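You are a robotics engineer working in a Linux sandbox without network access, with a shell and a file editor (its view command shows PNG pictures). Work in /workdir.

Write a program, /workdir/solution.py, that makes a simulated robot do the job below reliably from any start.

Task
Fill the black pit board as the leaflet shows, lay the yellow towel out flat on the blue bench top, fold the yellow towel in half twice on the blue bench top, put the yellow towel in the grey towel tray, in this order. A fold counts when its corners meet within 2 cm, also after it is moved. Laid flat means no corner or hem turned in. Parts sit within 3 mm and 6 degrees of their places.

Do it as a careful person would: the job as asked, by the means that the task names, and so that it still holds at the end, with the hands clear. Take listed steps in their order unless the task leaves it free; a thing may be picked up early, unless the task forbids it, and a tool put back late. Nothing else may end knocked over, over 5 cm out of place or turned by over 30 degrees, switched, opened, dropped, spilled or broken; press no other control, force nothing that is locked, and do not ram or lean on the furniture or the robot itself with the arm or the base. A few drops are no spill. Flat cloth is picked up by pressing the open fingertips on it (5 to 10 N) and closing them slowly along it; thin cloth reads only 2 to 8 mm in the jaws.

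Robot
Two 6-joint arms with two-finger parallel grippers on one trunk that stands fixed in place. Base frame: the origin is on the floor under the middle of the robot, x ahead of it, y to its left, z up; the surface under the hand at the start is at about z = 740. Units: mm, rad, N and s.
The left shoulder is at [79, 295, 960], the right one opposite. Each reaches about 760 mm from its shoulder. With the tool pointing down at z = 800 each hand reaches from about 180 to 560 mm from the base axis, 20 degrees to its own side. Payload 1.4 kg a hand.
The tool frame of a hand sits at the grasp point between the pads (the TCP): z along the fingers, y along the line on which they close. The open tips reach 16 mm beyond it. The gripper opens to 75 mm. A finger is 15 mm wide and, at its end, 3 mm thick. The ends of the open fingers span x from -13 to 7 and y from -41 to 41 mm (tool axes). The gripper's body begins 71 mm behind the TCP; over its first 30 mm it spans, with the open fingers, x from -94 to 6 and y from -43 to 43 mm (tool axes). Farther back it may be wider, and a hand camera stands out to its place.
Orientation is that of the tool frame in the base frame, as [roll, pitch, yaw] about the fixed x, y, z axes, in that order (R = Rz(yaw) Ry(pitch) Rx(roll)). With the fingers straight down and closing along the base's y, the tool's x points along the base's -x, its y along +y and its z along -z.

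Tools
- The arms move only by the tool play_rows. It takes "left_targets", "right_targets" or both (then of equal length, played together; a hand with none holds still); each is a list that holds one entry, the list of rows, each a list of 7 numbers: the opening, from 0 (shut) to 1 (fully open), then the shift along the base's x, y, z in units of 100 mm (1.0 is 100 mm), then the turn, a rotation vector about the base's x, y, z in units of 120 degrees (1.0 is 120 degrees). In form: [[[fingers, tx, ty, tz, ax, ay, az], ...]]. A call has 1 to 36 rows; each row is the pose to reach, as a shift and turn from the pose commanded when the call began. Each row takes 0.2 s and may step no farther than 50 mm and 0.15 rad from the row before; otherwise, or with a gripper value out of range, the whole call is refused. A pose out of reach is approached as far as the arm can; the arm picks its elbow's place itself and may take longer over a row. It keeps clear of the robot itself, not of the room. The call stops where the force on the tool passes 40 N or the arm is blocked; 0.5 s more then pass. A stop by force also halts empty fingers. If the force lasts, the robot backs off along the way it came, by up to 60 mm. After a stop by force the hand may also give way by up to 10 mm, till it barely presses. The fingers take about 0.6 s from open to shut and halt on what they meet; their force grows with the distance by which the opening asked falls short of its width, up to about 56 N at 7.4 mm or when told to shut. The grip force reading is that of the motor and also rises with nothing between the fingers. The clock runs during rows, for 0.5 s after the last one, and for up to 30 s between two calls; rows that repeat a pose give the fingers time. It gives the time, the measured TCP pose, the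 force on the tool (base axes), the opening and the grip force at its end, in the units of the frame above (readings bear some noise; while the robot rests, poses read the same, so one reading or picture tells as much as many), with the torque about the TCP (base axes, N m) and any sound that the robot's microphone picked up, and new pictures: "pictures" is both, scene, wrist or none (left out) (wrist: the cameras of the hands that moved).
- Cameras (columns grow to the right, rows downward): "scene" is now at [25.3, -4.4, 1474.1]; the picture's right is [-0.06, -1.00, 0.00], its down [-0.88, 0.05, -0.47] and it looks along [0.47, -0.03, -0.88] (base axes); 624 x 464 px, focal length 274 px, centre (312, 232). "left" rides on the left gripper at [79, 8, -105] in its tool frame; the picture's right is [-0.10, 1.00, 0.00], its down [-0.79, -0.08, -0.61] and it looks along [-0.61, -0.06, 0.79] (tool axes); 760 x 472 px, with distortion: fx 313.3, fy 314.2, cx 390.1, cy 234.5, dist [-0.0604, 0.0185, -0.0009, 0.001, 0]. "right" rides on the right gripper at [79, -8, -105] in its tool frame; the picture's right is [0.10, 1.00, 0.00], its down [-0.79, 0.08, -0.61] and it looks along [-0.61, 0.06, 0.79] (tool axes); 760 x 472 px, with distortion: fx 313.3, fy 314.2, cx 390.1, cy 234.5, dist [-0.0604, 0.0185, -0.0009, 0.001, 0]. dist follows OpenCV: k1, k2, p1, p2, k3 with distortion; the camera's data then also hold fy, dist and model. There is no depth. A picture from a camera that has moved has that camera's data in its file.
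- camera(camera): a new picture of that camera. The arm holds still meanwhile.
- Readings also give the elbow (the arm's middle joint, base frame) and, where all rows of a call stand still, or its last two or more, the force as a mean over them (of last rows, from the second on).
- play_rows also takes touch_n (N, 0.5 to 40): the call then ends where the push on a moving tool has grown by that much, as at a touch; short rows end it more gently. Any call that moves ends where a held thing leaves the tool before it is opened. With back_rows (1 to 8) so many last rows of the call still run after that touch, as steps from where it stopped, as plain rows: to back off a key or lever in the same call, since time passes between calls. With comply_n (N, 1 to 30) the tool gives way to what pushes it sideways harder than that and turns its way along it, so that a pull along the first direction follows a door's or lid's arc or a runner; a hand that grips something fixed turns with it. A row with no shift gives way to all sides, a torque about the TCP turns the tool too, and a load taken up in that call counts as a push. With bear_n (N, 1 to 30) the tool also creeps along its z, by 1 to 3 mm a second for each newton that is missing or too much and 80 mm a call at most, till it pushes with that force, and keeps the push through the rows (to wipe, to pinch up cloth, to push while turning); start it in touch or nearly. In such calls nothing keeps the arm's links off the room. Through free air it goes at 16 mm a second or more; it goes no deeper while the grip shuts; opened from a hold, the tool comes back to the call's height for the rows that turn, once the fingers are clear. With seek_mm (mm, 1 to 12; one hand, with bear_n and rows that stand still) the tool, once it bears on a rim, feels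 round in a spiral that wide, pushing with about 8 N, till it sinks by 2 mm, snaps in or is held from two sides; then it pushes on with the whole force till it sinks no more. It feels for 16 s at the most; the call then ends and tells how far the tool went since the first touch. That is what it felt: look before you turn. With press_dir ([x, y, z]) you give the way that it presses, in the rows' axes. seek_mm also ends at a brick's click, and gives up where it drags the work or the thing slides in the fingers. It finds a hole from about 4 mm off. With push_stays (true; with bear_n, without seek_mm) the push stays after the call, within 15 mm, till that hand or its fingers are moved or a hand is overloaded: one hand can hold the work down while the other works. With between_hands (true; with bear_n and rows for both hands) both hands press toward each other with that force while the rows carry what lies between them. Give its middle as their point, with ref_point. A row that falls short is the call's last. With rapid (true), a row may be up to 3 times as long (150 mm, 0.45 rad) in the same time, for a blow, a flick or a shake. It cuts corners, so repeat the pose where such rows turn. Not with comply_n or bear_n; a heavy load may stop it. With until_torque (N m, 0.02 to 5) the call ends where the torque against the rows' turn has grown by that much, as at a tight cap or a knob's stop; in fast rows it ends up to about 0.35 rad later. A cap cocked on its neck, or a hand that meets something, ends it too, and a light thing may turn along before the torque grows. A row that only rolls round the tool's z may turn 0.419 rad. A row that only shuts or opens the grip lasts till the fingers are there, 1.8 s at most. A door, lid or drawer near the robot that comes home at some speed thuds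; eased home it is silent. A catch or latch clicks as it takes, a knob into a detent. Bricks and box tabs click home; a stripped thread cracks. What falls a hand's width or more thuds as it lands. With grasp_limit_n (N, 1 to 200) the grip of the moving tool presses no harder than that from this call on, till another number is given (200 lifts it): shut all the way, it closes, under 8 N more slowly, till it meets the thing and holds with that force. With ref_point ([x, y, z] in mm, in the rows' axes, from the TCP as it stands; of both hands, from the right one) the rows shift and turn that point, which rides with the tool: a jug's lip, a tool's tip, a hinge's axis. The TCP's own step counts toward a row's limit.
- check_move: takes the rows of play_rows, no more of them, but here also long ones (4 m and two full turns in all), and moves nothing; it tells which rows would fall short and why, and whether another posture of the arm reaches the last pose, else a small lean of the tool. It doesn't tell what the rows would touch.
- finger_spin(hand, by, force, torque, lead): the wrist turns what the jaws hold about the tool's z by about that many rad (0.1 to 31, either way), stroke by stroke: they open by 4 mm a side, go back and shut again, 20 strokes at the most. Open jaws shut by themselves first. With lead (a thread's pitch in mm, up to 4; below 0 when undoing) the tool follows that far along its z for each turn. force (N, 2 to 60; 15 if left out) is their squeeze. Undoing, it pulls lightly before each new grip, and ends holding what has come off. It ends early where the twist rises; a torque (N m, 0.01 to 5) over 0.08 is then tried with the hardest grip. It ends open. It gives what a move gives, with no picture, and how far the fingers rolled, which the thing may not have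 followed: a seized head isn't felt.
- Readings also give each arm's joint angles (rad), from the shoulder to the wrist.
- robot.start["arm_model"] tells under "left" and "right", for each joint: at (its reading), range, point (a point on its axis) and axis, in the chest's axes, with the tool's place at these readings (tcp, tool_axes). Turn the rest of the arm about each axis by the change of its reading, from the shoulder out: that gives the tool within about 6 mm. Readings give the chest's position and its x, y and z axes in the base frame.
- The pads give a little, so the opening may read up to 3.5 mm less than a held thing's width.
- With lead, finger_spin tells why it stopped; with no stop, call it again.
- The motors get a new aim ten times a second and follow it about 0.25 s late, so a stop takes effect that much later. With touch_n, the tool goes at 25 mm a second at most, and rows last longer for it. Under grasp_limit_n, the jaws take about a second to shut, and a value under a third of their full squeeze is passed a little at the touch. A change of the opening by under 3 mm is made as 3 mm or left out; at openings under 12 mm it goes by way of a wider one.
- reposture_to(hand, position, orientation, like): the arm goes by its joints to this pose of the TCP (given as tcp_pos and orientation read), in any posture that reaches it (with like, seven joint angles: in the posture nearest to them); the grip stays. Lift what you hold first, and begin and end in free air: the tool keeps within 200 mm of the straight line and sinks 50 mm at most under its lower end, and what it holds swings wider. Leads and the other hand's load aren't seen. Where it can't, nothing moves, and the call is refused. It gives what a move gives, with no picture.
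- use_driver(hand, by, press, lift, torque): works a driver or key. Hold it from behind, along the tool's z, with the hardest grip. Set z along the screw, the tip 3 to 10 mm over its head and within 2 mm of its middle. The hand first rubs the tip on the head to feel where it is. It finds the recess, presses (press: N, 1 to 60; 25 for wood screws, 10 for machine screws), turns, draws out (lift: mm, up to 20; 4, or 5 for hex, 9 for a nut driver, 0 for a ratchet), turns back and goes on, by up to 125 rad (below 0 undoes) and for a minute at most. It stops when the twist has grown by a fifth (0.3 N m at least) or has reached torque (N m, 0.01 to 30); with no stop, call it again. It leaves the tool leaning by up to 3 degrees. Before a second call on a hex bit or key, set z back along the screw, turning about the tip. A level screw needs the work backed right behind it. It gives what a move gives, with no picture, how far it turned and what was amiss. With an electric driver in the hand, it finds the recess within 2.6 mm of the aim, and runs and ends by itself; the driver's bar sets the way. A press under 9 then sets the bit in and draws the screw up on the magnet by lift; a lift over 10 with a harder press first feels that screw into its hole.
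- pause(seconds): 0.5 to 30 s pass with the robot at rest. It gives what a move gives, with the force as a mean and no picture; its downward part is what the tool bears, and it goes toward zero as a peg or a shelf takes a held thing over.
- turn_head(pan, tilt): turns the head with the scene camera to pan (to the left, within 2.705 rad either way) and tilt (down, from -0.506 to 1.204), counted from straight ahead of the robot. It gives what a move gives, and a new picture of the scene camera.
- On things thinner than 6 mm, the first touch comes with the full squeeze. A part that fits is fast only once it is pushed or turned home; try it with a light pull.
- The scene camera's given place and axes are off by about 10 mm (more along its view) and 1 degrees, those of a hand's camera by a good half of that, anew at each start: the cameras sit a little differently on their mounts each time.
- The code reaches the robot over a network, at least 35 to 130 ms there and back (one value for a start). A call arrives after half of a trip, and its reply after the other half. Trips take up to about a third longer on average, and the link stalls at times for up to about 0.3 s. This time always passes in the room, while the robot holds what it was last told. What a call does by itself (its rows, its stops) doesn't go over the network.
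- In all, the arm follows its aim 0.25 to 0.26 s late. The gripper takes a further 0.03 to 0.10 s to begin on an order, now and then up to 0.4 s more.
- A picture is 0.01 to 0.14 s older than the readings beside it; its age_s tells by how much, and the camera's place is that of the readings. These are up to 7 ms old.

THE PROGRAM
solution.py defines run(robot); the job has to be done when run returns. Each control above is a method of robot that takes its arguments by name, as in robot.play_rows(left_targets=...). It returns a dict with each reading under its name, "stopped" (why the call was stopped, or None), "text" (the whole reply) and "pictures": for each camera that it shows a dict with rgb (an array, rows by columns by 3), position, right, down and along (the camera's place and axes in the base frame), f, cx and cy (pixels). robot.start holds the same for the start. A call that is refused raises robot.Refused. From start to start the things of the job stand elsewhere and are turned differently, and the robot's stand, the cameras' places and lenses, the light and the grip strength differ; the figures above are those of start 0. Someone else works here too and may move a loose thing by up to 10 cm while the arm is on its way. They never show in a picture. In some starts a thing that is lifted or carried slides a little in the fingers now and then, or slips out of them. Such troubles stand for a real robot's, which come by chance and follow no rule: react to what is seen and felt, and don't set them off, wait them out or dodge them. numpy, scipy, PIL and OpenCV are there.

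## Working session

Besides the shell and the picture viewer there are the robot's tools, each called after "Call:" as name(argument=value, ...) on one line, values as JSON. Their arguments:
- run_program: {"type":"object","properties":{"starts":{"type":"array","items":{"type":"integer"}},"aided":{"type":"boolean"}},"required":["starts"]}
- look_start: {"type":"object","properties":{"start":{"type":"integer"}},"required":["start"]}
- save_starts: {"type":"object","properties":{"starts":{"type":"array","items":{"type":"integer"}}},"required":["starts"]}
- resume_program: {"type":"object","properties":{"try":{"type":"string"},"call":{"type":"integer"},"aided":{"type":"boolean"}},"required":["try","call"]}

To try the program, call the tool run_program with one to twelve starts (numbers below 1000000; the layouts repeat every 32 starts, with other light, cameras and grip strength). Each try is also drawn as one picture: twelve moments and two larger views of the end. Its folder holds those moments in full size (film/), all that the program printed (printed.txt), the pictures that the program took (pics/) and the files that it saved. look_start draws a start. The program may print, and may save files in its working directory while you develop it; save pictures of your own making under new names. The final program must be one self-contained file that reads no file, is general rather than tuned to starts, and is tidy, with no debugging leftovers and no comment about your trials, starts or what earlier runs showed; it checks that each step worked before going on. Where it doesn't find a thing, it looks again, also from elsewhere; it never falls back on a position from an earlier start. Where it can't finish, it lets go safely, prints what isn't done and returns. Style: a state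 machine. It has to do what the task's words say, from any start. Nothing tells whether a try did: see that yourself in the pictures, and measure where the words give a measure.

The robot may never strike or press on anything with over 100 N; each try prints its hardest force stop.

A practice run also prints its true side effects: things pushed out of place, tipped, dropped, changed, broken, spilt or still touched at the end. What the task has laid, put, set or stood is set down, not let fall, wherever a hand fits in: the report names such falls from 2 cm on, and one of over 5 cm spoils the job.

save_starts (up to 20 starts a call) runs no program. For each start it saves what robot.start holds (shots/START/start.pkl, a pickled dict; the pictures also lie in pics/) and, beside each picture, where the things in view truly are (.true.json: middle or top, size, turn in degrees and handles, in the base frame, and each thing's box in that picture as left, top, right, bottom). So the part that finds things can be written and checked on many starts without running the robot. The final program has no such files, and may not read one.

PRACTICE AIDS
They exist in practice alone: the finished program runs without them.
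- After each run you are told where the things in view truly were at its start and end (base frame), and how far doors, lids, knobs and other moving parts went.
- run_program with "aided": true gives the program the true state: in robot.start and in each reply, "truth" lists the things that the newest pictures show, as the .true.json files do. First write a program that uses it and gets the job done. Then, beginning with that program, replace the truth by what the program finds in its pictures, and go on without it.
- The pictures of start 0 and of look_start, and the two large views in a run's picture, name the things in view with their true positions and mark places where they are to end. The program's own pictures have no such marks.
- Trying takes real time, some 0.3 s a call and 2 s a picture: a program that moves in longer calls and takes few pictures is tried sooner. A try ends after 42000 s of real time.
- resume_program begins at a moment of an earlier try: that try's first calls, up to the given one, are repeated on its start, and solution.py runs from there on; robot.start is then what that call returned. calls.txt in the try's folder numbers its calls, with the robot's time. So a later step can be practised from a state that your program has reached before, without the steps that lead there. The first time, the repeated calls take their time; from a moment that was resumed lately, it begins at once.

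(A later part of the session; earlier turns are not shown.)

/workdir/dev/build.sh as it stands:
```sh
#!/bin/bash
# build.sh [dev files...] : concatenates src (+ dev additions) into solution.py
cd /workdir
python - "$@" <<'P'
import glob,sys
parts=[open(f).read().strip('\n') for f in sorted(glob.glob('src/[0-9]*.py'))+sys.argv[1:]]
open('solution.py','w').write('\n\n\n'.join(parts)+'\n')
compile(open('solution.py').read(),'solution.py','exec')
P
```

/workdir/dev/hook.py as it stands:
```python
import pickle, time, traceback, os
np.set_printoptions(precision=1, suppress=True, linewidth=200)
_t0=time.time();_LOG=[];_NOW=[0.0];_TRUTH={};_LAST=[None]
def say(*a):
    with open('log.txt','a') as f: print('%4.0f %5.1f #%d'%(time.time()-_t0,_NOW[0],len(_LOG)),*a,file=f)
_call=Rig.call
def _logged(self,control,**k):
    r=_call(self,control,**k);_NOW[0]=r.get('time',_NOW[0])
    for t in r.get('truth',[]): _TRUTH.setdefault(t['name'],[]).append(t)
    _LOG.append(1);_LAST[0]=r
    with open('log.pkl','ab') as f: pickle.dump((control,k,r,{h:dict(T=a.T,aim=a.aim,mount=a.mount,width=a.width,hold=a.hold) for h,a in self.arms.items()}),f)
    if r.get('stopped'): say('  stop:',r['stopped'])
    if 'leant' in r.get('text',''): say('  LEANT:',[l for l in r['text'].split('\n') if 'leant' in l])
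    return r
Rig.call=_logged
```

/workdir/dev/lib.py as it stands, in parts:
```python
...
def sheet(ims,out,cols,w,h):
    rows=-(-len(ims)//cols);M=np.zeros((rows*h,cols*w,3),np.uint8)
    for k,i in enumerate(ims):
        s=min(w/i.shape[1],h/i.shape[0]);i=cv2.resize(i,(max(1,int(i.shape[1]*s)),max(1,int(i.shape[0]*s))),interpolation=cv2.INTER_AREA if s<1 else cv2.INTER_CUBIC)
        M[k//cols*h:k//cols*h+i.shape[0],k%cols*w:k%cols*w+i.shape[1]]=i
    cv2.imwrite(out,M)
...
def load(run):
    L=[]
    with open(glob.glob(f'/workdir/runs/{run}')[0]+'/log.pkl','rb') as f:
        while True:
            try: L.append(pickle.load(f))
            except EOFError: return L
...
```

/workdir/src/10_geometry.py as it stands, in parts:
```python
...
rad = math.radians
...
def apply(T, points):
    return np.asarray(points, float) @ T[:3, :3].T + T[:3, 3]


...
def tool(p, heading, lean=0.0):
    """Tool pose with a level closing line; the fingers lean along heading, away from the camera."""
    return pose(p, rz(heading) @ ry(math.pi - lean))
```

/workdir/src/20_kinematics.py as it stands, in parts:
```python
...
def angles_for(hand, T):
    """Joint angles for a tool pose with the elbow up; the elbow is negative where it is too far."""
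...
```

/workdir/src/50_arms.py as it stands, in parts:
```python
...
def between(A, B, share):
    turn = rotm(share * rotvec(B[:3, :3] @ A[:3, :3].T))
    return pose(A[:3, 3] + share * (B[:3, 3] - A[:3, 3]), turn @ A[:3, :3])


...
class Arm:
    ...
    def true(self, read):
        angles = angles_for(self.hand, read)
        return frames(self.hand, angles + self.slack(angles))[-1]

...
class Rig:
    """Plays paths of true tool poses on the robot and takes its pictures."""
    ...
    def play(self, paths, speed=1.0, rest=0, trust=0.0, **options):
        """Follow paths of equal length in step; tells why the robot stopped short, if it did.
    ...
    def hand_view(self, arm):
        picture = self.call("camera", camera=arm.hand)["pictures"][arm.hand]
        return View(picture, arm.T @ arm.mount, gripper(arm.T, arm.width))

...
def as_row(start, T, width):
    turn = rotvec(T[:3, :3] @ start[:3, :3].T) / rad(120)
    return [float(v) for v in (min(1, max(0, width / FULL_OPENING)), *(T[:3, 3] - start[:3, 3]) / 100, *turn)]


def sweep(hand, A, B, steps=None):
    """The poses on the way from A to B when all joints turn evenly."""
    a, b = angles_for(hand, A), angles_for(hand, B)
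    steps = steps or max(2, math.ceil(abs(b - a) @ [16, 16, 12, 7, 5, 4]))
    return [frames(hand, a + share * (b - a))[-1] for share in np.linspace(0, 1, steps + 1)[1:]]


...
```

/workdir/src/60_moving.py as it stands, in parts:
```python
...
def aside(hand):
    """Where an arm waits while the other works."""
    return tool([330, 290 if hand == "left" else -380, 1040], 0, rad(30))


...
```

```bash
cd /workdir; cat dev/ex7.py dev/lib.py dev/story.py tmp/plan1.py tmp/place.py
```

```text
START=int(os.getcwd().split('start')[-1].split('_')[0])
def towel(mover,label,hands=()):
    rig=mover.rig;rig.head_view()
    t=_TRUTH['yellow towel'][-1];c=np.array(t['own_corners'])+mover.shift
    say(label,'open',t['lies_open'],'top',t['top_z'],c.round().astype(int).tolist(),'sides',norm(c-np.roll(c,1,0),axis=1).round())
    for a in hands: rig.hand_view(a)
    return c
def tip(p,heading,lean,z=0):
    return shifted(tool(at_height(p,BENCH+z),heading,rad(lean))@pose([-6.5*np.clip(lean/15,-.85,1),0,-16.2]),0)
def state(arms): return [(a.hand[0],round(float(apply(a.T,[6.5,0,16.2])[2]-BENCH),1),a.width,a.force.tolist()) for a in arms]

def pinch(mover,goals,opening,force=5,rows=2):
    rig=mover.rig
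    for a,T in goals.items():
        a.opening=opening
        try: mover.travel(a,shifted(T,UP*45),margin=15,but=(mover.scene.heap,),rest=0)
        except Trouble as e: say('no way',strain(a,T));rig.straight({a:shifted(T,UP*45)})
    rig.settle({a:shifted(T,UP*20) for a,T in goals.items()},tries=1)
    rig.settle({a:shifted(T,UP*12) for a,T in goals.items()},tries=1)
    rig.send({a:[a.aim]*5 for a in goals},bear_n=force,press_dir=[0,0,-1])
    rig.grip({a:0 for a in goals},rows,bear_n=force,press_dir=[0,0,-1]);say('  shut',state(goals),[(apply(inv(T)@a.T,[0,0,16])-[0,0,16]).round(1) for a,T in goals.items()])
    rig.play({a:[shifted(a.true(a.aim),UP*35)] for a in goals},0.4)
    for a in goals: a.aim=a.read
def release(mover,arms,opening=30):
    rig=mover.rig
    rig.grip({a:opening for a in arms},2)
    rig.straight({a:shifted(a.true(a.aim),UP*60) for a in arms},0.5)
def along(rig,paths,speed,**k):
    P={}
    for a,path in paths.items():
        pts=[a.true(a.aim)]+path;P[a]=[T for A,B in zip(pts,pts[1:]) for T in line(A,B,4)]
    s=rig.play(P,speed,**k);say('  moved',state(paths))
def rolled(T,n,deg):
    p=apply(T,[0,0,14]);return pose(p)@pose(R=rotm(np.cross(UP,n)*rad(deg)))@pose(-p)@T
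def run(robot):
  try:
    mover=setup(robot);S=mover.scene;rig=mover.rig;L,R=mover.arms['left'],mover.arms['right']
    mover.shift=(S.board.spot()[0]-truth_of('pit board',S.board.spot()[0])['centre'])*[1,1,0]
    V=START//32;yc,x0,half=45,325,130
    R.opening=0;mover.travel(R,tip([345,0],rad(90),10,60));along(rig,{R:[tip([345,0],rad(90),10,3),tip([330,-200],rad(90),10,3),tip([330,-200],rad(90),10,80)]},.6)
    for p in S.parts[5:]: p.T=None
    c=towel(mover,'start')
    def inward(k): return unit((unit(c[(k+1)%4]-c[k])+unit(c[k-1]-c[k]))*[1,1,0])
    u=unit((c[2]-c[1])*[1,1,0]);pinch(mover,{L:tip(c[1]+u*14,bearing(u),30)},40)
    along(rig,{L:[tip([400,20],rad(-20),30,50),tip([275,110],rad(-25),30,110)]},0.5)
    c=towel(mover,'dragged');S.heap=None
    w=inward(2);pinch(mover,{R:tip(c[2]+w*22,rad(45),25)},40)
    def pair(x,z,half=half): return {L:tip([x,yc+half],rad(-25),33,z),R:tip([x,yc-half],rad(25),33,z)}
    def go(keys,speed,**k): along(rig,{a:[pair(*key)[a] for key in keys] for a in (L,R)},speed,**k)
    def lay():
        go([(x0+60,200,half-15),(x0-35,300,half)],0.7,rest=2);towel(mover,'hanging')
        go([(x0-20,262),(x0+50,190),(x0+160,90),(x0+245,28),(x0+272,12)],0.55,trust=.7)
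        release(mover,[L,R],40);mover.park();return towel(mover,'flat')
    c=lay()
    if V%2==0 or _TRUTH['yellow towel'][-1]['lies_open']<.97:
        pinch(mover,{L:tip(c[1]+inward(1)*22,rad(-10),28),R:tip(c[2]+inward(2)*22,rad(10),28)},40);half=norm(c[1]-c[2])/2-15;c=lay()
    a,b=(c[1]+c[0])/2,(c[2]+c[3])/2;u=unit((b-a)*[1,1,0]);hd=bearing(u);inset=[25,25,45,45,25,25,25,25][V];op=[40,40,40,40,28,28,55,55][V];roll=35*(V%2)
    G={L:tip(a+u*inset,hd,28),R:tip(b-u*inset,hd+math.pi,30)}
    pinch(mover,G,op);n=np.cross(u,UP)
    def both(keys,speed,**k): along(rig,{q:[rolled(shifted(T,n*x+UP*z),n,r) for x,z,r in keys] for q,T in G.items()},speed,**k)
    both([(0,90,0),(-25,160,0)],0.5,rest=1);towel(mover,'ridge')
    both([(-5,132,0),(35,98,roll/3),(90,48,roll*.7),(135,20,roll),(150,14,roll)],0.4,trust=.7);towel(mover,'over',[L])
    release(mover,[L,R],22);mover.park();c=towel(mover,'once');say('MISS1 along',(c[1]-c[0])@-n,(c[2]-c[3])@-n,'across',(c[1]-c[0])@u,(c[2]-c[3])@u)
    m=c.mean(0)+n*[70,70,70,70,70,70,55,85][V];u=unit((c[2]+c[3]-c[0]-c[1])*[1,1,0]);hd=bearing(np.cross(UP,u));n1=n
    G={R:tip(m,hd,[15,15,0,0,15,15,15,15][V])};pinch(mover,G,[50,50,50,50,70,70,50,50][V],6);n=u
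    both([(0,90,0),(-60,175,0)],0.5,rest=1);towel(mover,'ridge2',[R])
    both([(-50,140,0),(-5,103,roll/3),(50,55,roll*.7),(95,27,roll),(115,20,roll)],0.4,trust=.7);towel(mover,'over2',[R])
    release(mover,[R],28);mover.park();c=towel(mover,'twice');say('MISS2',cdist(c[:,:2],c[:,:2]).max(),((c-c.mean(0))@np.array([n,n1]).T).round().tolist())
    mover.look_at(L,c.mean(0),(220,280))
    mover.step_aside(L);o=c.mean(0);d=unit(n+n1)
    spot,hd,back=[(o+n*112+n1*70,hd,n),(o+d*32,bearing(-d),-d),(o+n*70+n1*70,hd,n),(o+n*112+n1*70,hd,n)][V%4]
    T=tip(spot,hd,15);pinch(mover,{R:T},[60,60,70,75][V%4],8)
    tc=S.tray.spot()[0];reach=[105,160,50,105][V%4];end=tc+back*[40,65,0,40][V%4]
    def at(s,z): return tip(end+back*s,hd,28,z)
    along(rig,{R:[shifted(T,UP*(reach+40)),at(-reach-15,reach+70)]},.5,rest=1);towel(mover,'carried',[R])
    along(rig,{R:[at(-reach-15,reach+15),at(-reach*.7,reach*.7),at(-reach*.25,reach*.3+10),at(0,24)]},.4,trust=.7)
    release(mover,[R],45);mover.park();c=towel(mover,'tray');say('MISS3',cdist(c[:,:2],c[:,:2]).max(),((c-c.mean(0))@np.array([n,n1]).T).round().tolist())
    mover.look_at(R,tc,(260,320))
  except Exception: say(traceback.format_exc())
import glob, pickle, json, time, os, sys
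for _f in sorted(glob.glob('/workdir/src/[0-9]*.py')):
    exec(compile(open(_f).read(), _f, 'exec'))
np.set_printoptions(precision=2, suppress=True, linewidth=170)
def given(pic): return pose(pic['position'], Rotation.from_matrix(np.array([pic['right'],pic['down'],pic['along']]).T).as_matrix())
def read_pose(d,h): return pose(d[h+'_tcp_pos'],Rotation.from_euler('xyz',d[h+'_orientation']).as_matrix())
def draw(view, fits, scale=2, crop=True):
    im=cv2.resize(view.rgb[...,::-1].astype(np.uint8),None,fx=scale,fy=scale,interpolation=cv2.INTER_CUBIC); allp=[]
    for f in fits:
        for v,o,uv,cl in f.edges:
            if v is not view: continue
            pr=v.project(apply(f.T,o.points)); ok=(abs(((pr-uv)*o.normal).sum(1))<1.2)&(cl>0); allp.append(pr)
            for p,k in zip(pr,ok): cv2.circle(im,tuple(np.round(((p+.5)*scale-.5)*4).astype(int).tolist()),4,(0,255,0) if k else (255,0,255),-1,cv2.LINE_AA,2)
    if crop and allp and len(np.vstack(allp)):
        a=np.vstack(allp);lo=np.maximum((a.min(0)-15)*scale,0).astype(int);hi=((a.max(0)+15)*scale).astype(int);im=im[lo[1]:hi[1],lo[0]:hi[0]]
    return im[::-1,::-1].copy() if view.size[0]==760 else im
def sheet(ims,out,cols,w,h):
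    rows=-(-len(ims)//cols);M=np.zeros((rows*h,cols*w,3),np.uint8)
    for k,i in enumerate(ims):
        s=min(w/i.shape[1],h/i.shape[0]);i=cv2.resize(i,(max(1,int(i.shape[1]*s)),max(1,int(i.shape[0]*s))),interpolation=cv2.INTER_AREA if s<1 else cv2.INTER_CUBIC)
        M[k//cols*h:k//cols*h+i.shape[0],k%cols*w:k%cols*w+i.shape[1]]=i
    cv2.imwrite(out,M)
def hull_dist(view,solid_pts,T,uv_flat):
    l=apply(inv(view.T)@T,solid_pts);f=l[:,:2]/l[:,2:]*view.focal[0]
    r=cv2.convexHull(f.astype(np.float32),returnPoints=False).ravel();a=f[r];n=unit(np.roll(a,-1,0)-a)[:,::-1]*[1,-1]
    return (uv_flat@n.T-(a*n).sum(1)).max(1)
def flat_of(view,uv):
    l=view.rays(uv)@view.T[:3,:3];return l[:,:2]/l[:,2:]*view.focal[0]
def finger_solids(w): return [Solid(p.points+[0,s*w/2,0],BLACK) for s in (1,-1) for p in FINGERS[s]]+PALM
def mount_of(h,pics):
    """camera pose in the tool frame from pictures of equal opening"""
    V=[View(p,CAMERA_MOUNT[h]) for p,w in pics];S=finger_solids(pics[0][1])
    G=[pose(-CAMERA_MOUNT[h][:3,2]*d) for d in range(-30,36,5)]
    T0=max((slide(v,S,G,50,behind=ANY_BACKDROP)[0] for v in V[:3]),key=lambda a:a[0])[1]
    f=Fit(V,S,pose(T0[:3,3]),[8,8,10,.3,.3,.3],prior=np.eye(4),reaches=(12,8,5,3,2),behind=ANY_BACKDROP)
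    return inv(f.T)@CAMERA_MOUNT[h],f
def load(run):
    L=[]
    with open(glob.glob(f'/workdir/runs/{run}')[0]+'/log.pkl','rb') as f:
        while True:
            try: L.append(pickle.load(f))
            except EOFError: return L
def track(run,h,lo,hi):
    """integrated command vs reading"""
    L=load(run);s=int(run.split('start')[1])%32;C=None
    for n,(c,k,r,st) in enumerate(L,1):
        if h+'_tcp_pos' not in r: continue
        rd=read_pose(r,h)
        if C is None: C=read_pose(pickle.load(open(f'/workdir/shots/{s}/start.pkl','rb')),h)
        rows=k.get(h+'_targets',[[]])[0];step=np.zeros(3)
        if rows: w=np.array(rows[-1]);step=w[1:4]*100;C=pose(C[:3,3]+step,rotm(w[4:]*rad(120))@C[:3,:3])
        if r.get('stopped'): C=rd
        if lo<=n<=hi: print(n,c[:4],len(rows),'t%.1f'%r['time'],'step',step.round(1),'read',rd[:3,3].round(1),'lag',(rd[:3,3]-C[:3,3]).round(1),'F',r[h+'_ft_force'],'w',r[h+'_gripper_width'],'STOP' if r.get('stopped') else '')
"""story.py run lo hi [cols] : montage of a run's pictures (head pictures cropped round the towel)"""
import sys,glob,cv2,numpy as np,os
run,lo,hi=sys.argv[1],int(sys.argv[2]),int(sys.argv[3]);cols=int(sys.argv[4]) if len(sys.argv)>4 else 5;kind=sys.argv[5] if len(sys.argv)>5 else ''
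W,H=1750//cols,int(1750//cols*.68);ims=[]
for f in sorted(glob.glob(f'/workdir/runs/{run}/pics/*{kind}.png')):
    n=int(os.path.basename(f).split('_')[0])
    if not lo<=n<=hi: continue
    im=cv2.imread(f)
    im=im[110:340,145:483] if 'scene' in f else im[::-1,::-1][40:,62:-62]
    im=cv2.resize(im,(W,H),interpolation=cv2.INTER_CUBIC if 'scene' in f else cv2.INTER_AREA).copy();cv2.putText(im,os.path.basename(f)[:-4],(2,14),0,.5,(0,255,255),1);ims.append(im)
M=np.zeros((-(-len(ims)//cols)*H,cols*W,3),np.uint8)
for k,i in enumerate(ims): M[k//cols*H:k//cols*H+H,k%cols*W:k%cols*W+W]=i
cv2.imwrite('/workdir/tmp/a.png',M);print(len(ims))
exec(open('/workdir/dev/fake.py').read())
for n in map(int,sys.argv[1:]):
    M=world(n);S=M.scene;H=Handler(M);out=[];t0=time.time()
    for part in S.parts:
        try:
            seater,leans=H.seating_leans(part);picker,styles=seater,{(l,0):c for l,c in leans.items()}
            if isinstance(part,Pen):
                picker,styles=M.other(seater),{}
                for style in itertools.product(LEANS,(0,1)):
                    gaps={l:hands_apart(part,resting_hold(part,style),upright_hold(part,l)) for l in leans}
                    styles[style]=abs(style[0]-15)/20+min(leans[l]+crowding(gaps[l]) for l in leans)
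            lean=min(leans,key=leans.get);hold=upright_hold(part,lean);tag=seater.hand[0]
            if part.T is None: tag+='?'
            else:
                g=H.best_grasp(picker,part,styles)
                if not g:
                    anyhow={(l,e):0 for l in range(-40,51,10) for e in (0,1)}
                    tag+='MOVE%s%s'%([a.hand[0] for a in M.arms.values() if H.best_grasp(a,part,anyhow)],part.middle()[:2].round())
                else:
                    tag+='%.0f'%np.degrees(np.arctan2(g[1][2,0]*-1,-g[1][2,2]));hold=inv(g[1])@part.T
                    if isinstance(part,Pen):
                        picker.held,picker.hold=part,hold;put(picker,shifted(g[1],UP*25));m=H.meeting(picker,seater,leans);picker.held=None;put(picker,aside(picker.hand))
                        tag+='>NOMEET' if not m else '>%.0f@%.0f'%(np.degrees(np.arccos(-m[3][2,2])),m[1][2,3]);hold=m[3] if m else upright_hold(part,lean)
            b=H.seating(seater,part,hold);part.seat=b[2];out.append(tag+'(%.0f)'%b[0])
        except Trouble as e: out.append('TROUBLE');part.T=None
    print(n,*out,'%.0fs'%(time.time()-t0),flush=True)
exec(open('dev/lib.py').read())
ims=[];ALL={}
for s in range(32):
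    T={}
    for c in ('left','right','scene'):
        for t in json.load(open(f'shots/{s}/pics/000_{c}.true.json'))['things']: T[t['name']]=t
    ALL[s]=T
    im=np.full((900,1400,3),255,np.uint8);P=lambda p:np.round(np.c_[750-np.array(p)[...,1].ravel(),1000-np.array(p)[...,0].ravel()]).astype(np.int32)
    def rect(im,c,sz,yaw,col,th=-1):
        q=P(np.array(c[:2])+np.array([[i*sz[0]/2,j*sz[1]/2] for i,j in((-1,-1),(1,-1),(1,1),(-1,1))])@rz(rad(yaw))[:2,:2].T)
        cv2.fillPoly(im,[q],col) if th<0 else cv2.polylines(im,[q],True,col,th)
    free=np.zeros((900,1400),np.uint8);t=T.setdefault('blue bench top',dict(top=[570,0,740],size=[700,1300],yaw=0));rect(im,t['top'],t['size'],t['yaw'],(240,215,190));rect(free,t['top'],t['size'],t['yaw'],1)
    free[1000-175:]=0
    for n in('black pit board','grey towel tray','leaflet'):
        if n not in T: print('no',n,s);continue
        t=T[n];rect(im,t['centre'],t['size'],t['yaw'],{'b':(0,0,0),'g':(130,130,130),'l':(200,200,200)}[n[0]]);rect(free,t['centre'],t['size'],t['yaw'],0)
    t=T['yellow towel'];cv2.fillPoly(im,[P(t['corners'])],(0,220,230))
    for k,c in enumerate(t['own_corners']): cv2.putText(im,str(k),tuple((P(c)[0]+[-12,12]).tolist()),0,1.3,(0,0,200),4)
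    # largest square with all corners within reach
    f4=cv2.resize(free,None,fx=.25,fy=.25,interpolation=cv2.INTER_NEAREST).astype(np.float32);best=None
    X,Y=1000-4*np.arange(225)[:,None]+0*np.arange(350),750-4*np.arange(350)[None]+0*np.arange(225)[:,None]
    for size in range(360,200,-10):
      for yaw in (0,10,-10,20,-20,30,-30,40,-40):
        k=np.zeros((141,141),np.float32);q=np.array([[i*size/8,j*size/8] for i,j in((-1,-1),(1,-1),(1,1),(-1,1))])@rz(rad(yaw))[:2,:2].T
        cv2.fillPoly(k,[np.round(70-q[:,::-1]).astype(np.int32)],1)
        ok=cv2.filter2D(1-f4,-1,k,borderType=cv2.BORDER_REPLICATE)<.5
        far=np.max([np.minimum(np.hypot(X+a-60,Y+b-300),np.hypot(X+a-60,Y+b+300)) for a,b in q*4*280/size],0)
        ok&=(far<620)&(abs(Y)<330)
        if ok.any():
            c=np.where(ok,abs(Y)+X*.5+abs(yaw),1e9);i=np.unravel_index(c.argmin(),c.shape)
            if best is None or c[i]<best[0]: best=(c[i],size,yaw,X[i],Y[i])
      if best: break
    print(s,best and best[1:],'front',T['blue bench top']['top'][0]-350,end=' | ' if s%2==0 else '\n')
    if best: rect(im,best[3:],(290,290),best[2],(0,0,255),4)
    for y in(300,-300): cv2.circle(im,tuple(P([60,y])[0].tolist()),600,(0,160,0),3)
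    cv2.line(im,(0,835),(1400,835),(0,0,0),3);cv2.putText(im,str(s),(1200,100),0,3,(0,0,0),6);ims.append(im[100:])
pickle.dump(ALL,open('tmp/all.pkl','wb'))
sheet(ims,'tmp/a.png',5,350,200)
```

View /workdir/start0/pics/000_scene.png

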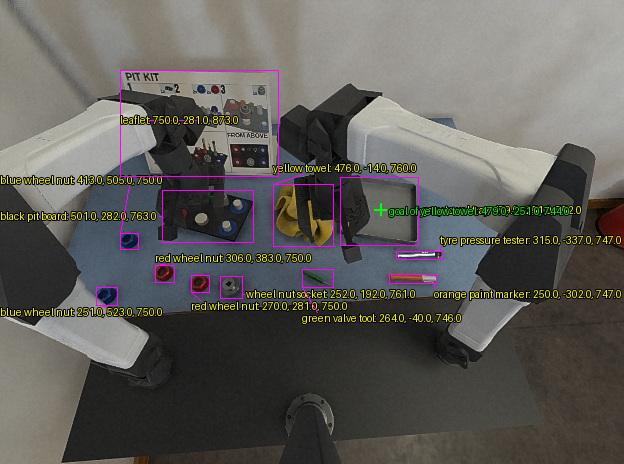

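```bash
cd /workdir; python - <<'E'
import json
for t in json.load(open('shots/0/pics/000_scene.true.json'))['things']: print({k:v for k,v in t.items() if k!='box'})
E
(python tmp/plan1.py $(seq 0 15) > tmp/p1.txt 2>&1 & python tmp/plan1.py $(seq 16 31) > tmp/p2.txt 2>&1; wait); cat tmp/p1.txt tmp/p2.txt
```

```text
{'name': 'black pit board', 'centre': [501.0, 282.0, 763.0], 'size': [236.0, 148.0, 46.0], 'yaw': -110.0, 'tilt': 0, 'foot_top_z': [740.0, 786.0]}
{'name': 'red wheel nut', 'centre': [270.0, 281.0, 750.0], 'size': [46.0, 46.0, 20.0], 'yaw': -126.0, 'tilt': 0, 'foot_top_z': [740.0, 760.0]}
{'name': 'red wheel nut', 'centre': [306.0, 383.0, 750.0], 'size': [46.0, 46.0, 20.0], 'yaw': -76.0, 'tilt': 0, 'foot_top_z': [740.0, 760.0]}
{'name': 'blue wheel nut', 'centre': [413.0, 505.0, 750.0], 'size': [46.0, 46.0, 20.0], 'yaw': 158.0, 'tilt': 0, 'foot_top_z': [740.0, 760.0]}
{'name': 'blue wheel nut', 'centre': [251.0, 523.0, 750.0], 'size': [46.0, 46.0, 20.0], 'yaw': -13.0, 'tilt': 0, 'foot_top_z': [740.0, 760.0]}
{'name': 'wheel nut socket', 'centre': [252.0, 192.0, 761.0], 'size': [50.0, 51.0, 42.0], 'yaw': -31.0, 'tilt': 0, 'foot_top_z': [740.0, 782.0]}
{'name': 'orange paint marker', 'centre': [250.0, -302.0, 747.0], 'size': [16.0, 18.0, 126.0], 'yaw': -7.0, 'tilt': 90, 'foot_top_z': [735.0, 759.0]}
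{'name': 'green valve tool', 'centre': [264.0, -40.0, 746.0], 'size': [13.0, 13.0, 92.0], 'yaw': 139.0, 'tilt': 90, 'foot_top_z': [740.0, 753.0]}
{'name': 'tyre pressure tester', 'centre': [315.0, -337.0, 747.0], 'size': [17.0, 23.0, 128.0], 'yaw': -7.0, 'tilt': 89, 'foot_top_z': [735.0, 759.0]}
{'name': 'yellow towel', 'centre': [476.0, -14.0, 760.0], 'corners': [[375.0, -74.0, 758.0], [583.0, -130.0, 743.0], [582.0, 43.0, 759.0], [430.0, 68.0, 752.0]], 'top_z': 804.0, 'own_corners': [[446.0, 18.0, 743.0], [364.0, -53.0, 743.0], [583.0, -130.0, 743.0], [488.0, 82.0, 764.0]], 'lies_open': 0.41}
{'name': 'tray', 'top': [479.0, -251.0, 744.0], 'size': [220.0, 210.0], 'yaw': -103.0}
{'name': 'grey towel tray', 'centre': [479.0, -251.0, 752.0], 'size': [226.0, 216.0, 25.0], 'yaw': -103.0, 'tilt': 0, 'foot_top_z': [740.0, 765.0]}
{'name': 'leaflet', 'centre': [750.0, 281.0, 873.0], 'size': [420.0, 193.0, 265.0], 'yaw': -95.0, 'tilt': 0, 'foot_top_z': [740.0, 1005.0]}
0 l20(4) l10(4) l10(4) l10(5) l20(3) l10>20@830(3) l20>20@830(3) l10>20@830(3) 2s
1 l40(3) l40(4) l10(4) l20(5) l20(3) l10>30@830(3) l20>40@830(2) l20>20@830(3) 2s
2 l10(4) l10(5) l20(4) l30(3) l10(3) l0>20@830(3) l10>20@830(3) l10>30@830(2) 2s
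3 l30(3) l20(4) l20(4) l10(5) l10(3) l10>20@830(3) l10>30@830(2) l20>20@830(3) 2s
4 l20(4) l40(3) l30(3) l20(4) l20(3) l20>40@830(3) l20>40@830(2) l10>40@830(2) 1s
5 l30(3) l40(4) lMOVE[][680.  80.](4) l40(3) l40(2) l10>20@830(3) l10>30@830(2) l10>20@830(3) 1s
6 l20(4) l10(4) l30(4) l20(4) l30(2) l10>10@830(3) l20>20@830(3) l20>20@830(3) 2s
7 l10(4) l10(5) l20(4) l10(5) l10(3) l10>10@830(4) l20>20@830(4) l20>20@830(3) 2s
8 l10(4) l10(5) l10(5) l10(5) l20(4) l10>10@830(3) l10>10@830(3) l20>20@830(3) 2s
9 l20(4) l30(4) l20(4) l10(5) l30(3) l10>20@830(4) l20>40@830(2) l10>20@830(3) 2s
10 l10(4) l10(5) lMOVE[][189. 201.](4) l10(5) l40(4) l10>10@830(3) l10>10@830(3) l20>20@830(3) 3s
11 l-10(5) lMOVE[][196.  78.](5) l10(4) l10(5) l10(4) l10>10@830(3) lMOVE[][ 198. -388.](3) l10>10@830(3) 3s
12 l20(4) l30(4) l30(3) l10(4) l30(2) l10>20@830(3) l10>20@830(3) l10>20@830(3) 2s
13 l40(3) l40(3) l20(4) l10(5) l20(3) l10>30@830(3) l10>40@830(2) l10>20@830(3) 2s
14 l30(3) l10(4) l20(4) l40(3) l30(2) l10>20@830(3) l20>20@830(3) l20>20@830(3) 2s
15 l20(4) l10(5) l30(4) l10(4) l20(3) l10>10@830(3) l10>10@830(3) l10>10@830(3) 2s
16 l30(4) TROUBLE l30(4) l10(4) l30(2) l10>20@830(3) l10>30@830(2) l10>20@830(3) 2s
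17 l10(4) l10(5) l20(5) l30(4) l20(3) l10>10@870(3) l10>10@870(3) l10>20@870(3) 2s
18 l30(4) l20(4) l20(4) l40(3) l20(3) l10>30@830(3) l10>30@830(2) l20>40@830(2) 1s
19 l10(5) l10(5) l10(4) lMOVE['l'][206. 399.](5) l10(3) l10>10@830(4) l20>10@830(4) l10>10@830(4) 3s
20 l30(4) l40(4) l10(5) l10(5) l20(3) l10>20@830(3) l10>30@830(2) l10>20@830(3) 2s
21 l20(4) l10(4) l20(4) l10(5) l20(3) l10>10@830(4) l20>20@830(3) l20>20@830(3) 2s
22 l10(4) l10(5) l20(4) l10(5) l10(4) l10>10@830(3) l10>20@830(3) l20>20@830(3) 2s
23 l0(4) l30(4) l20(4) l10(5) l10(3) l10>20@830(3) l10>30@830(2) l10>20@830(3) 2s
24 l30(4) l10(4) l30(4) l40(3) l30(3) l20>20@830(3) l20>20@830(3) l20>20@830(3) 2s
25 l10(4) lMOVE['l'][211. 241.](5) l10(4) l10(5) l20(4) l10>10@830(3) lMOVE[][ 210. -257.](3) l20>20@830(3) 2s
26 lMOVE[][191. 209.](4) l10(4) l30(3) l20(4) l30(3) l10>30@870(3) l10>30@870(2) l10>30@870(2) 2s
27 l10(4) l20(4) l40(3) l40(4) l20(3) l30>30@870(3) l20>30@830(2) l20>30@830(4) 2s
28 l20(4) l10(4) l20(4) l30(5) l20(3) l10>30@830(3) l10>30@830(2) l10>40@830(2) 1s
29 l10(5) l10(5) l30(4) l30(4) l20(3) l-10>10@830(3) l10>10@830(3) l10>20@830(3) 2s
30 lMOVE[][424. 638.](4) l40(4) l30(3) l20(4) l20(2) l20>40@830(3) l20>40@830(2) l20>40@830(2) 2s
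31 l20(4) l10(4) l20(4) l40(3) l20(3) l10>30@830(3) l10>30@830(2) l20>40@830(2) 2s
```

```bash
cd /workdir; ls runs/011_start1 runs/011_start1/film | head -40; grep -l "short" runs/*/log.txt; python - <<'E'
exec(open('dev/lib.py').read())
import collections
for run in ['010_start1','010_start10','011_start1']:
    for n,(c,k,r,st) in enumerate(load(run),1):
        t=r.get('text','')
        ls=[l for l in t.split('\n') if 'short' in l or 'itself' in l or 'reach' in l]
        if ls: print(run,n,ls,{h:st[h]['T'][:3,3].round() for h in st})
E
```

```text
runs/011_start1:
calls.txt
film
film.png
log.pkl
log.txt
pics
printed.txt
solution.py

runs/011_start1/film:
00_0s.png
01_12s.png
02_26s.png
03_46s.png
04_58s.png
05_72s.png
06_84s.png
07_104s.png
08_118s.png
09_135s.png
10_148s.png
11_159s.png
010_start1 19 ["left hand out of reach, approached as far as the arm can: row 9 (row 9: the arm would meet the robot's body; short by 22.0 mm and 0.052 rad)"] {'left': array([248., 322., 990.]), 'right': array([ 282., -299., 1303.])}
010_start10 58 ["left hand out of reach, approached as far as the arm can: row 1 (row 1: the arm can't take that pose from this posture; short by 0.0 mm and 0.105 rad)"] {'left': array([616.,  -3., 778.]), 'right': array([ 584., -265.,  754.])}
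011_start1 19 ["left hand out of reach, approached as far as the arm can: row 9 (row 9: the arm would meet the robot's body; short by 22.0 mm and 0.052 rad)"] {'left': array([248., 322., 990.]), 'right': array([ 282., -300., 1303.])}
011_start1 72 ['right hand out of reach, approached as far as the arm can: row 21 (row 21: joint 6 at its end (1 is at the shoulder); short by 24.0 mm and 0.105 rad)'] {'left': array([347., -79., 806.]), 'right': array([ 496., -166.,  898.])}
011_start1 73 ['right hand out of reach, approached as far as the arm can: row 1 (row 1: joint 6 at its end (1 is at the shoulder); short by 5.0 mm and 0.017 rad)'] {'left': array([347., -79., 805.]), 'right': array([ 495., -165.,  896.])}
011_start1 74 ['right hand out of reach, approached as far as the arm can: row 1 (row 1: joint 6 at its end (1 is at the shoulder); short by 6.0 mm and 0.017 rad)'] {'left': array([347., -79., 802.]), 'right': array([ 495., -162.,  891.])}
011_start1 78 ['right hand out of reach, approached as far as the arm can: row 1 (row 1: joint 6 at its end (1 is at the shoulder); short by 3.0 mm and 0.035 rad)'] {'left': array([346., -76., 814.]), 'right': array([ 494., -160.,  904.])}
011_start1 80 ['right hand out of reach, approached as far as the arm can: row 2 (row 2: joint 6 at its end (1 is at the shoulder); short by 7.0 mm and 0.07 rad)'] {'left': array([347., -75., 833.]), 'right': array([ 493., -154.,  908.])}
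011_start1 84 ['right hand out of reach, approached as far as the arm can: row 2 (row 2: joint 4, 6 at its end (1 is at the shoulder); short by 12.0 mm and 0.0 rad)'] {'left': array([348., -75., 862.]), 'right': array([ 492., -155.,  922.])}
```

```bash
cd /workdir; python - <<'E'
exec(open('dev/lib.py').read())
fs=['runs/011_start1/film/01_12s.png','runs/011_start1/film/05_72s.png','runs/007_start10/film/'+sorted(os.listdir('runs/007_start10/film'))[3],sorted(glob.glob('runs/007_start10/pics/*scene.png'))[0]]
ims=[cv2.imread(f) for f in fs];print([i.shape for i in ims]);sheet(ims,'tmp/a.png',2,800,600)
E
```

```text
[(400, 640, 3), (400, 640, 3), (400, 640, 3), (464, 624, 3)]
```

View /workdir/tmp/a.png

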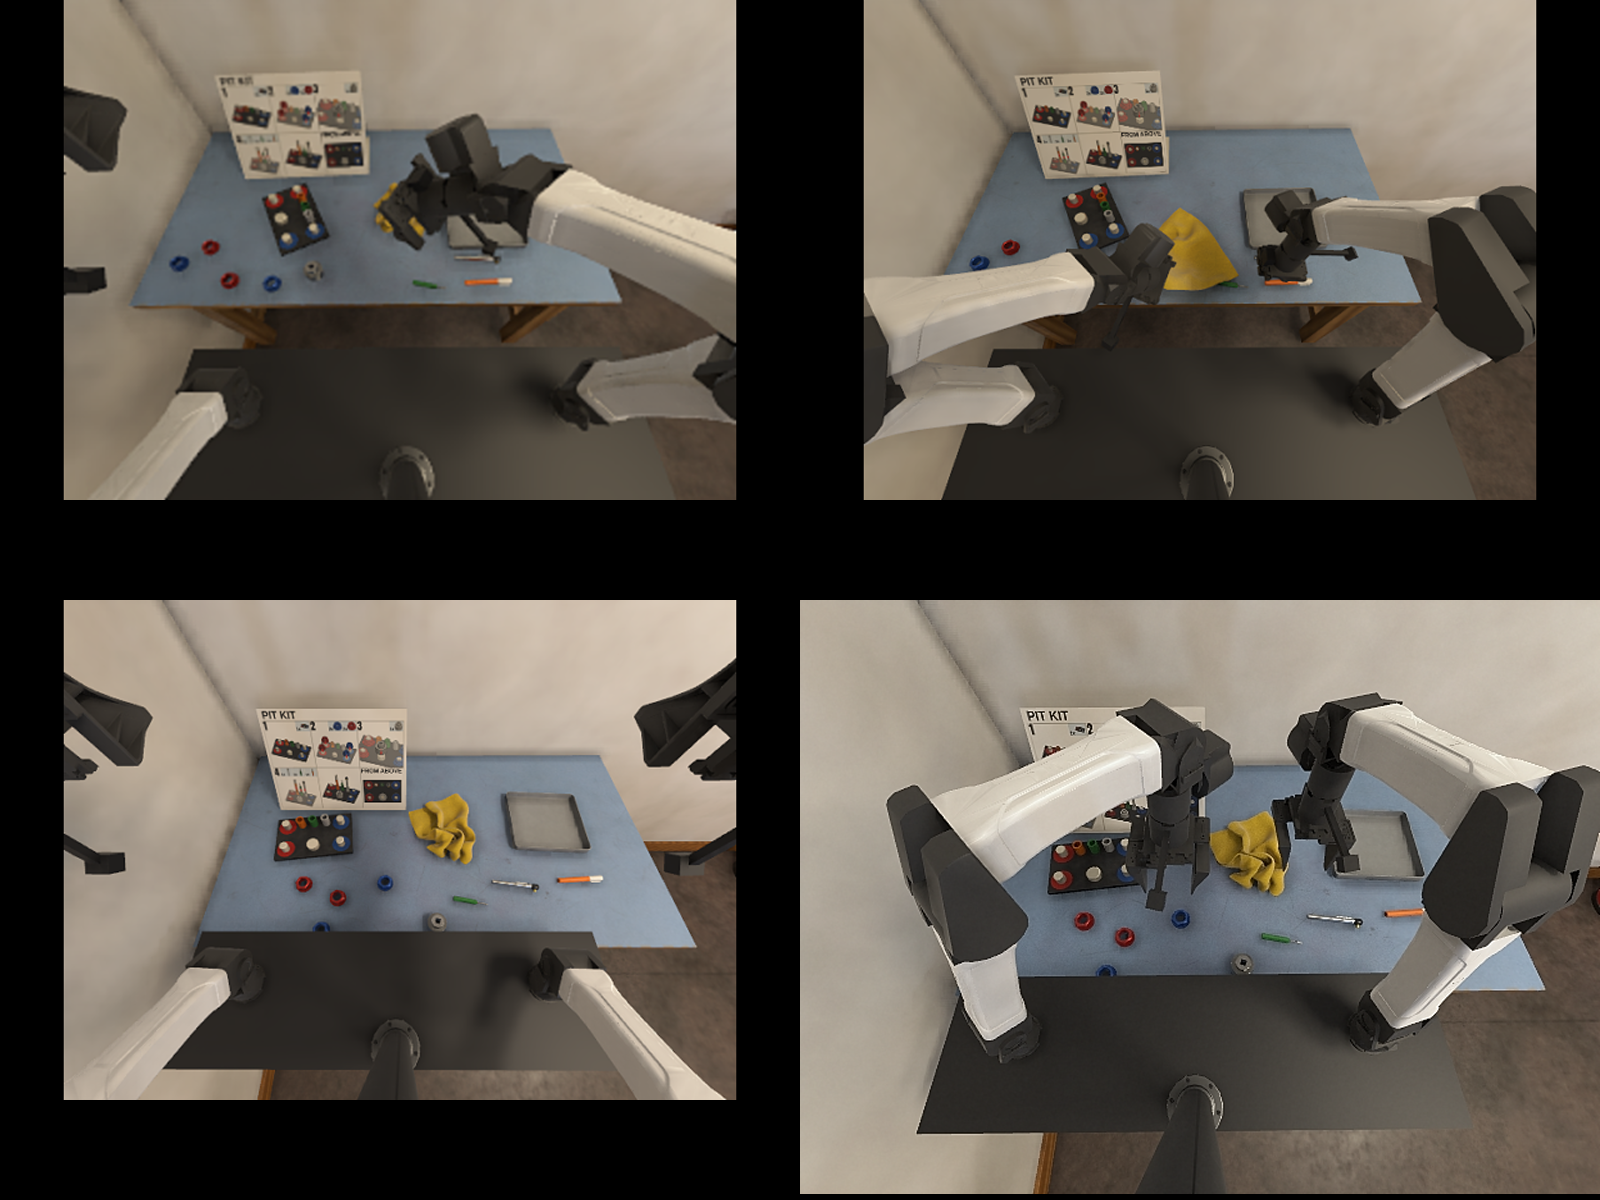

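```bash
cd /workdir; cat > dev/ex8.py <<'E'
def run(robot):
  try:
    rig=Rig(robot);L,R=rig.arms['left'],rig.arms['right']
    rig.play({R:sweep('right',R.T,tool([380,-200,900],0,0),12),L:sweep('left',L.T,tool([330,250,900],0,0),12)})
    out=[]
    for arm,y in ((L,200),(R,-350)):
      for lean in (-30,-15,0,15,30,45):
        for h in (-150,-120,-90,-60,-30,0,30,60,90,120,150):
            G=lambda x,z:tool([x,y,z],rad(h),rad(lean))
            rows=[as_row(arm.aim,T,48) for T in (between(arm.aim,G(330,860),.5),G(330,860),G(300,755),G(250,755),G(220,755),G(190,755),G(160,755),G(120,755))]
            try: t=robot.check_move(**{arm.hand+'_targets':[rows]})['text']
            except robot.Refused as e: t='REFUSED '+str(e)
            out.append((arm.hand,y,lean,h,t))
    pickle.dump(out,open('probe.pkl','wb'))
    for hd,ln,p in ((100,50,[400,150,880]),(110,65,[380,150,860])):
        rig.play({R:sweep('right',R.T,aside('right'),12)})
        rig.play({L:sweep('left',L.T,tool([400,100,930],rad(-120),rad(ln-20)),12)});rig.hand_view(L)
    rig.play({L:sweep('left',L.T,aside('left'),12)})
    rig.play({R:sweep('right',R.T,tool([360,-20,900],rad(150),rad(60)),20)});rig.hand_view(R)
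  except Exception: say(traceback.format_exc())
E
dev/build.sh dev/hook.py dev/ex8.py; python - <<'E'
exec(open('/workdir/dev/lib.py').read())
for h,T in (('left',tool([400,100,930],rad(-120),rad(30))),('left',tool([400,100,930],rad(-120),rad(45))),('right',tool([360,-20,900],rad(150),rad(60)))): print(angles_for(h,T),apply(T,[79,0,-105]))
E
```

```text
[-0.42  0.51  1.38  1.31  0.52  1.69] [460.46 204.72 981.43]
[-0.32  0.59  1.33  1.42  0.76  1.86] [465.05 212.68 948.38]
[ 0.49  1.13  0.67  2.08 -0.83 -2.46] [472.96 -85.22 884.08]
```

Call:
run_program(starts=[10], aided=true)

```text
start 10: the program ran to its end; ended at 27 s after 140 calls; force stops 0; side effects: none; picture: runs/012_start10/film.png
truly, at the start (base frame, mm): black pit board middle [480.0, 262.0, 763.0], turned -83.0 degrees; red wheel nut middle [278.0, 167.0, 750.0], turned -141.0 degrees; red wheel nut middle [320.0, 269.0, 750.0], turned -58.0 degrees; blue wheel nut middle [189.0, 201.0, 750.0], turned -12.0 degrees; blue wheel nut middle [323.0, 36.0, 750.0], turned -165.0 degrees; wheel nut socket middle [205.0, -104.0, 761.0], turned -108.0 degrees; orange paint marker middle [332.0, -525.0, 747.0], turned 3.0 degrees; green valve tool middle [268.0, -201.0, 746.0], turned 160.0 degrees; tyre pressure tester middle [314.0, -335.0, 747.0], turned -14.0 degrees; yellow towel middle [499.0, -157.0, 757.0], its own corners [[447.0, -99.0, 743.0], [383.0, -203.0, 743.0], [630.0, -193.0, 743.0], [575.0, -35.0, 745.0]], 41% lying open; tray top [533.0, -473.0, 744.0], turned -93.0 degrees; grey towel tray middle [533.0, -473.0, 752.0], turned -93.0 degrees
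truly, at the end (base frame, mm): black pit board middle [480.0, 262.0, 763.0], turned -83.0 degrees; red wheel nut middle [278.0, 167.0, 750.0], turned -141.0 degrees; red wheel nut middle [320.0, 269.0, 750.0], turned -58.0 degrees; blue wheel nut middle [189.0, 201.0, 750.0], turned -12.0 degrees; blue wheel nut middle [323.0, 36.0, 750.0], turned -165.0 degrees; wheel nut socket middle [205.0, -104.0, 761.0], turned -108.0 degrees; orange paint marker middle [332.0, -525.0, 747.0], turned 3.0 degrees; green valve tool middle [268.0, -201.0, 746.0], turned 160.0 degrees; tyre pressure tester middle [314.0, -335.0, 747.0], turned -14.0 degrees; yellow towel middle [499.0, -157.0, 757.0], its own corners [[447.0, -99.0, 743.0], [383.0, -203.0, 743.0], [630.0, -193.0, 743.0], [575.0, -35.0, 745.0]], 41% lying open; blue bench top top [498.0, -120.0, 740.0], turned -90.0 degrees; tray top [533.0, -473.0, 744.0], turned -93.0 degrees; grey towel tray middle [533.0, -473.0, 752.0], turned -93.0 degrees; leaflet middle [682.0, 183.0, 873.0], turned -90.0 degrees
```

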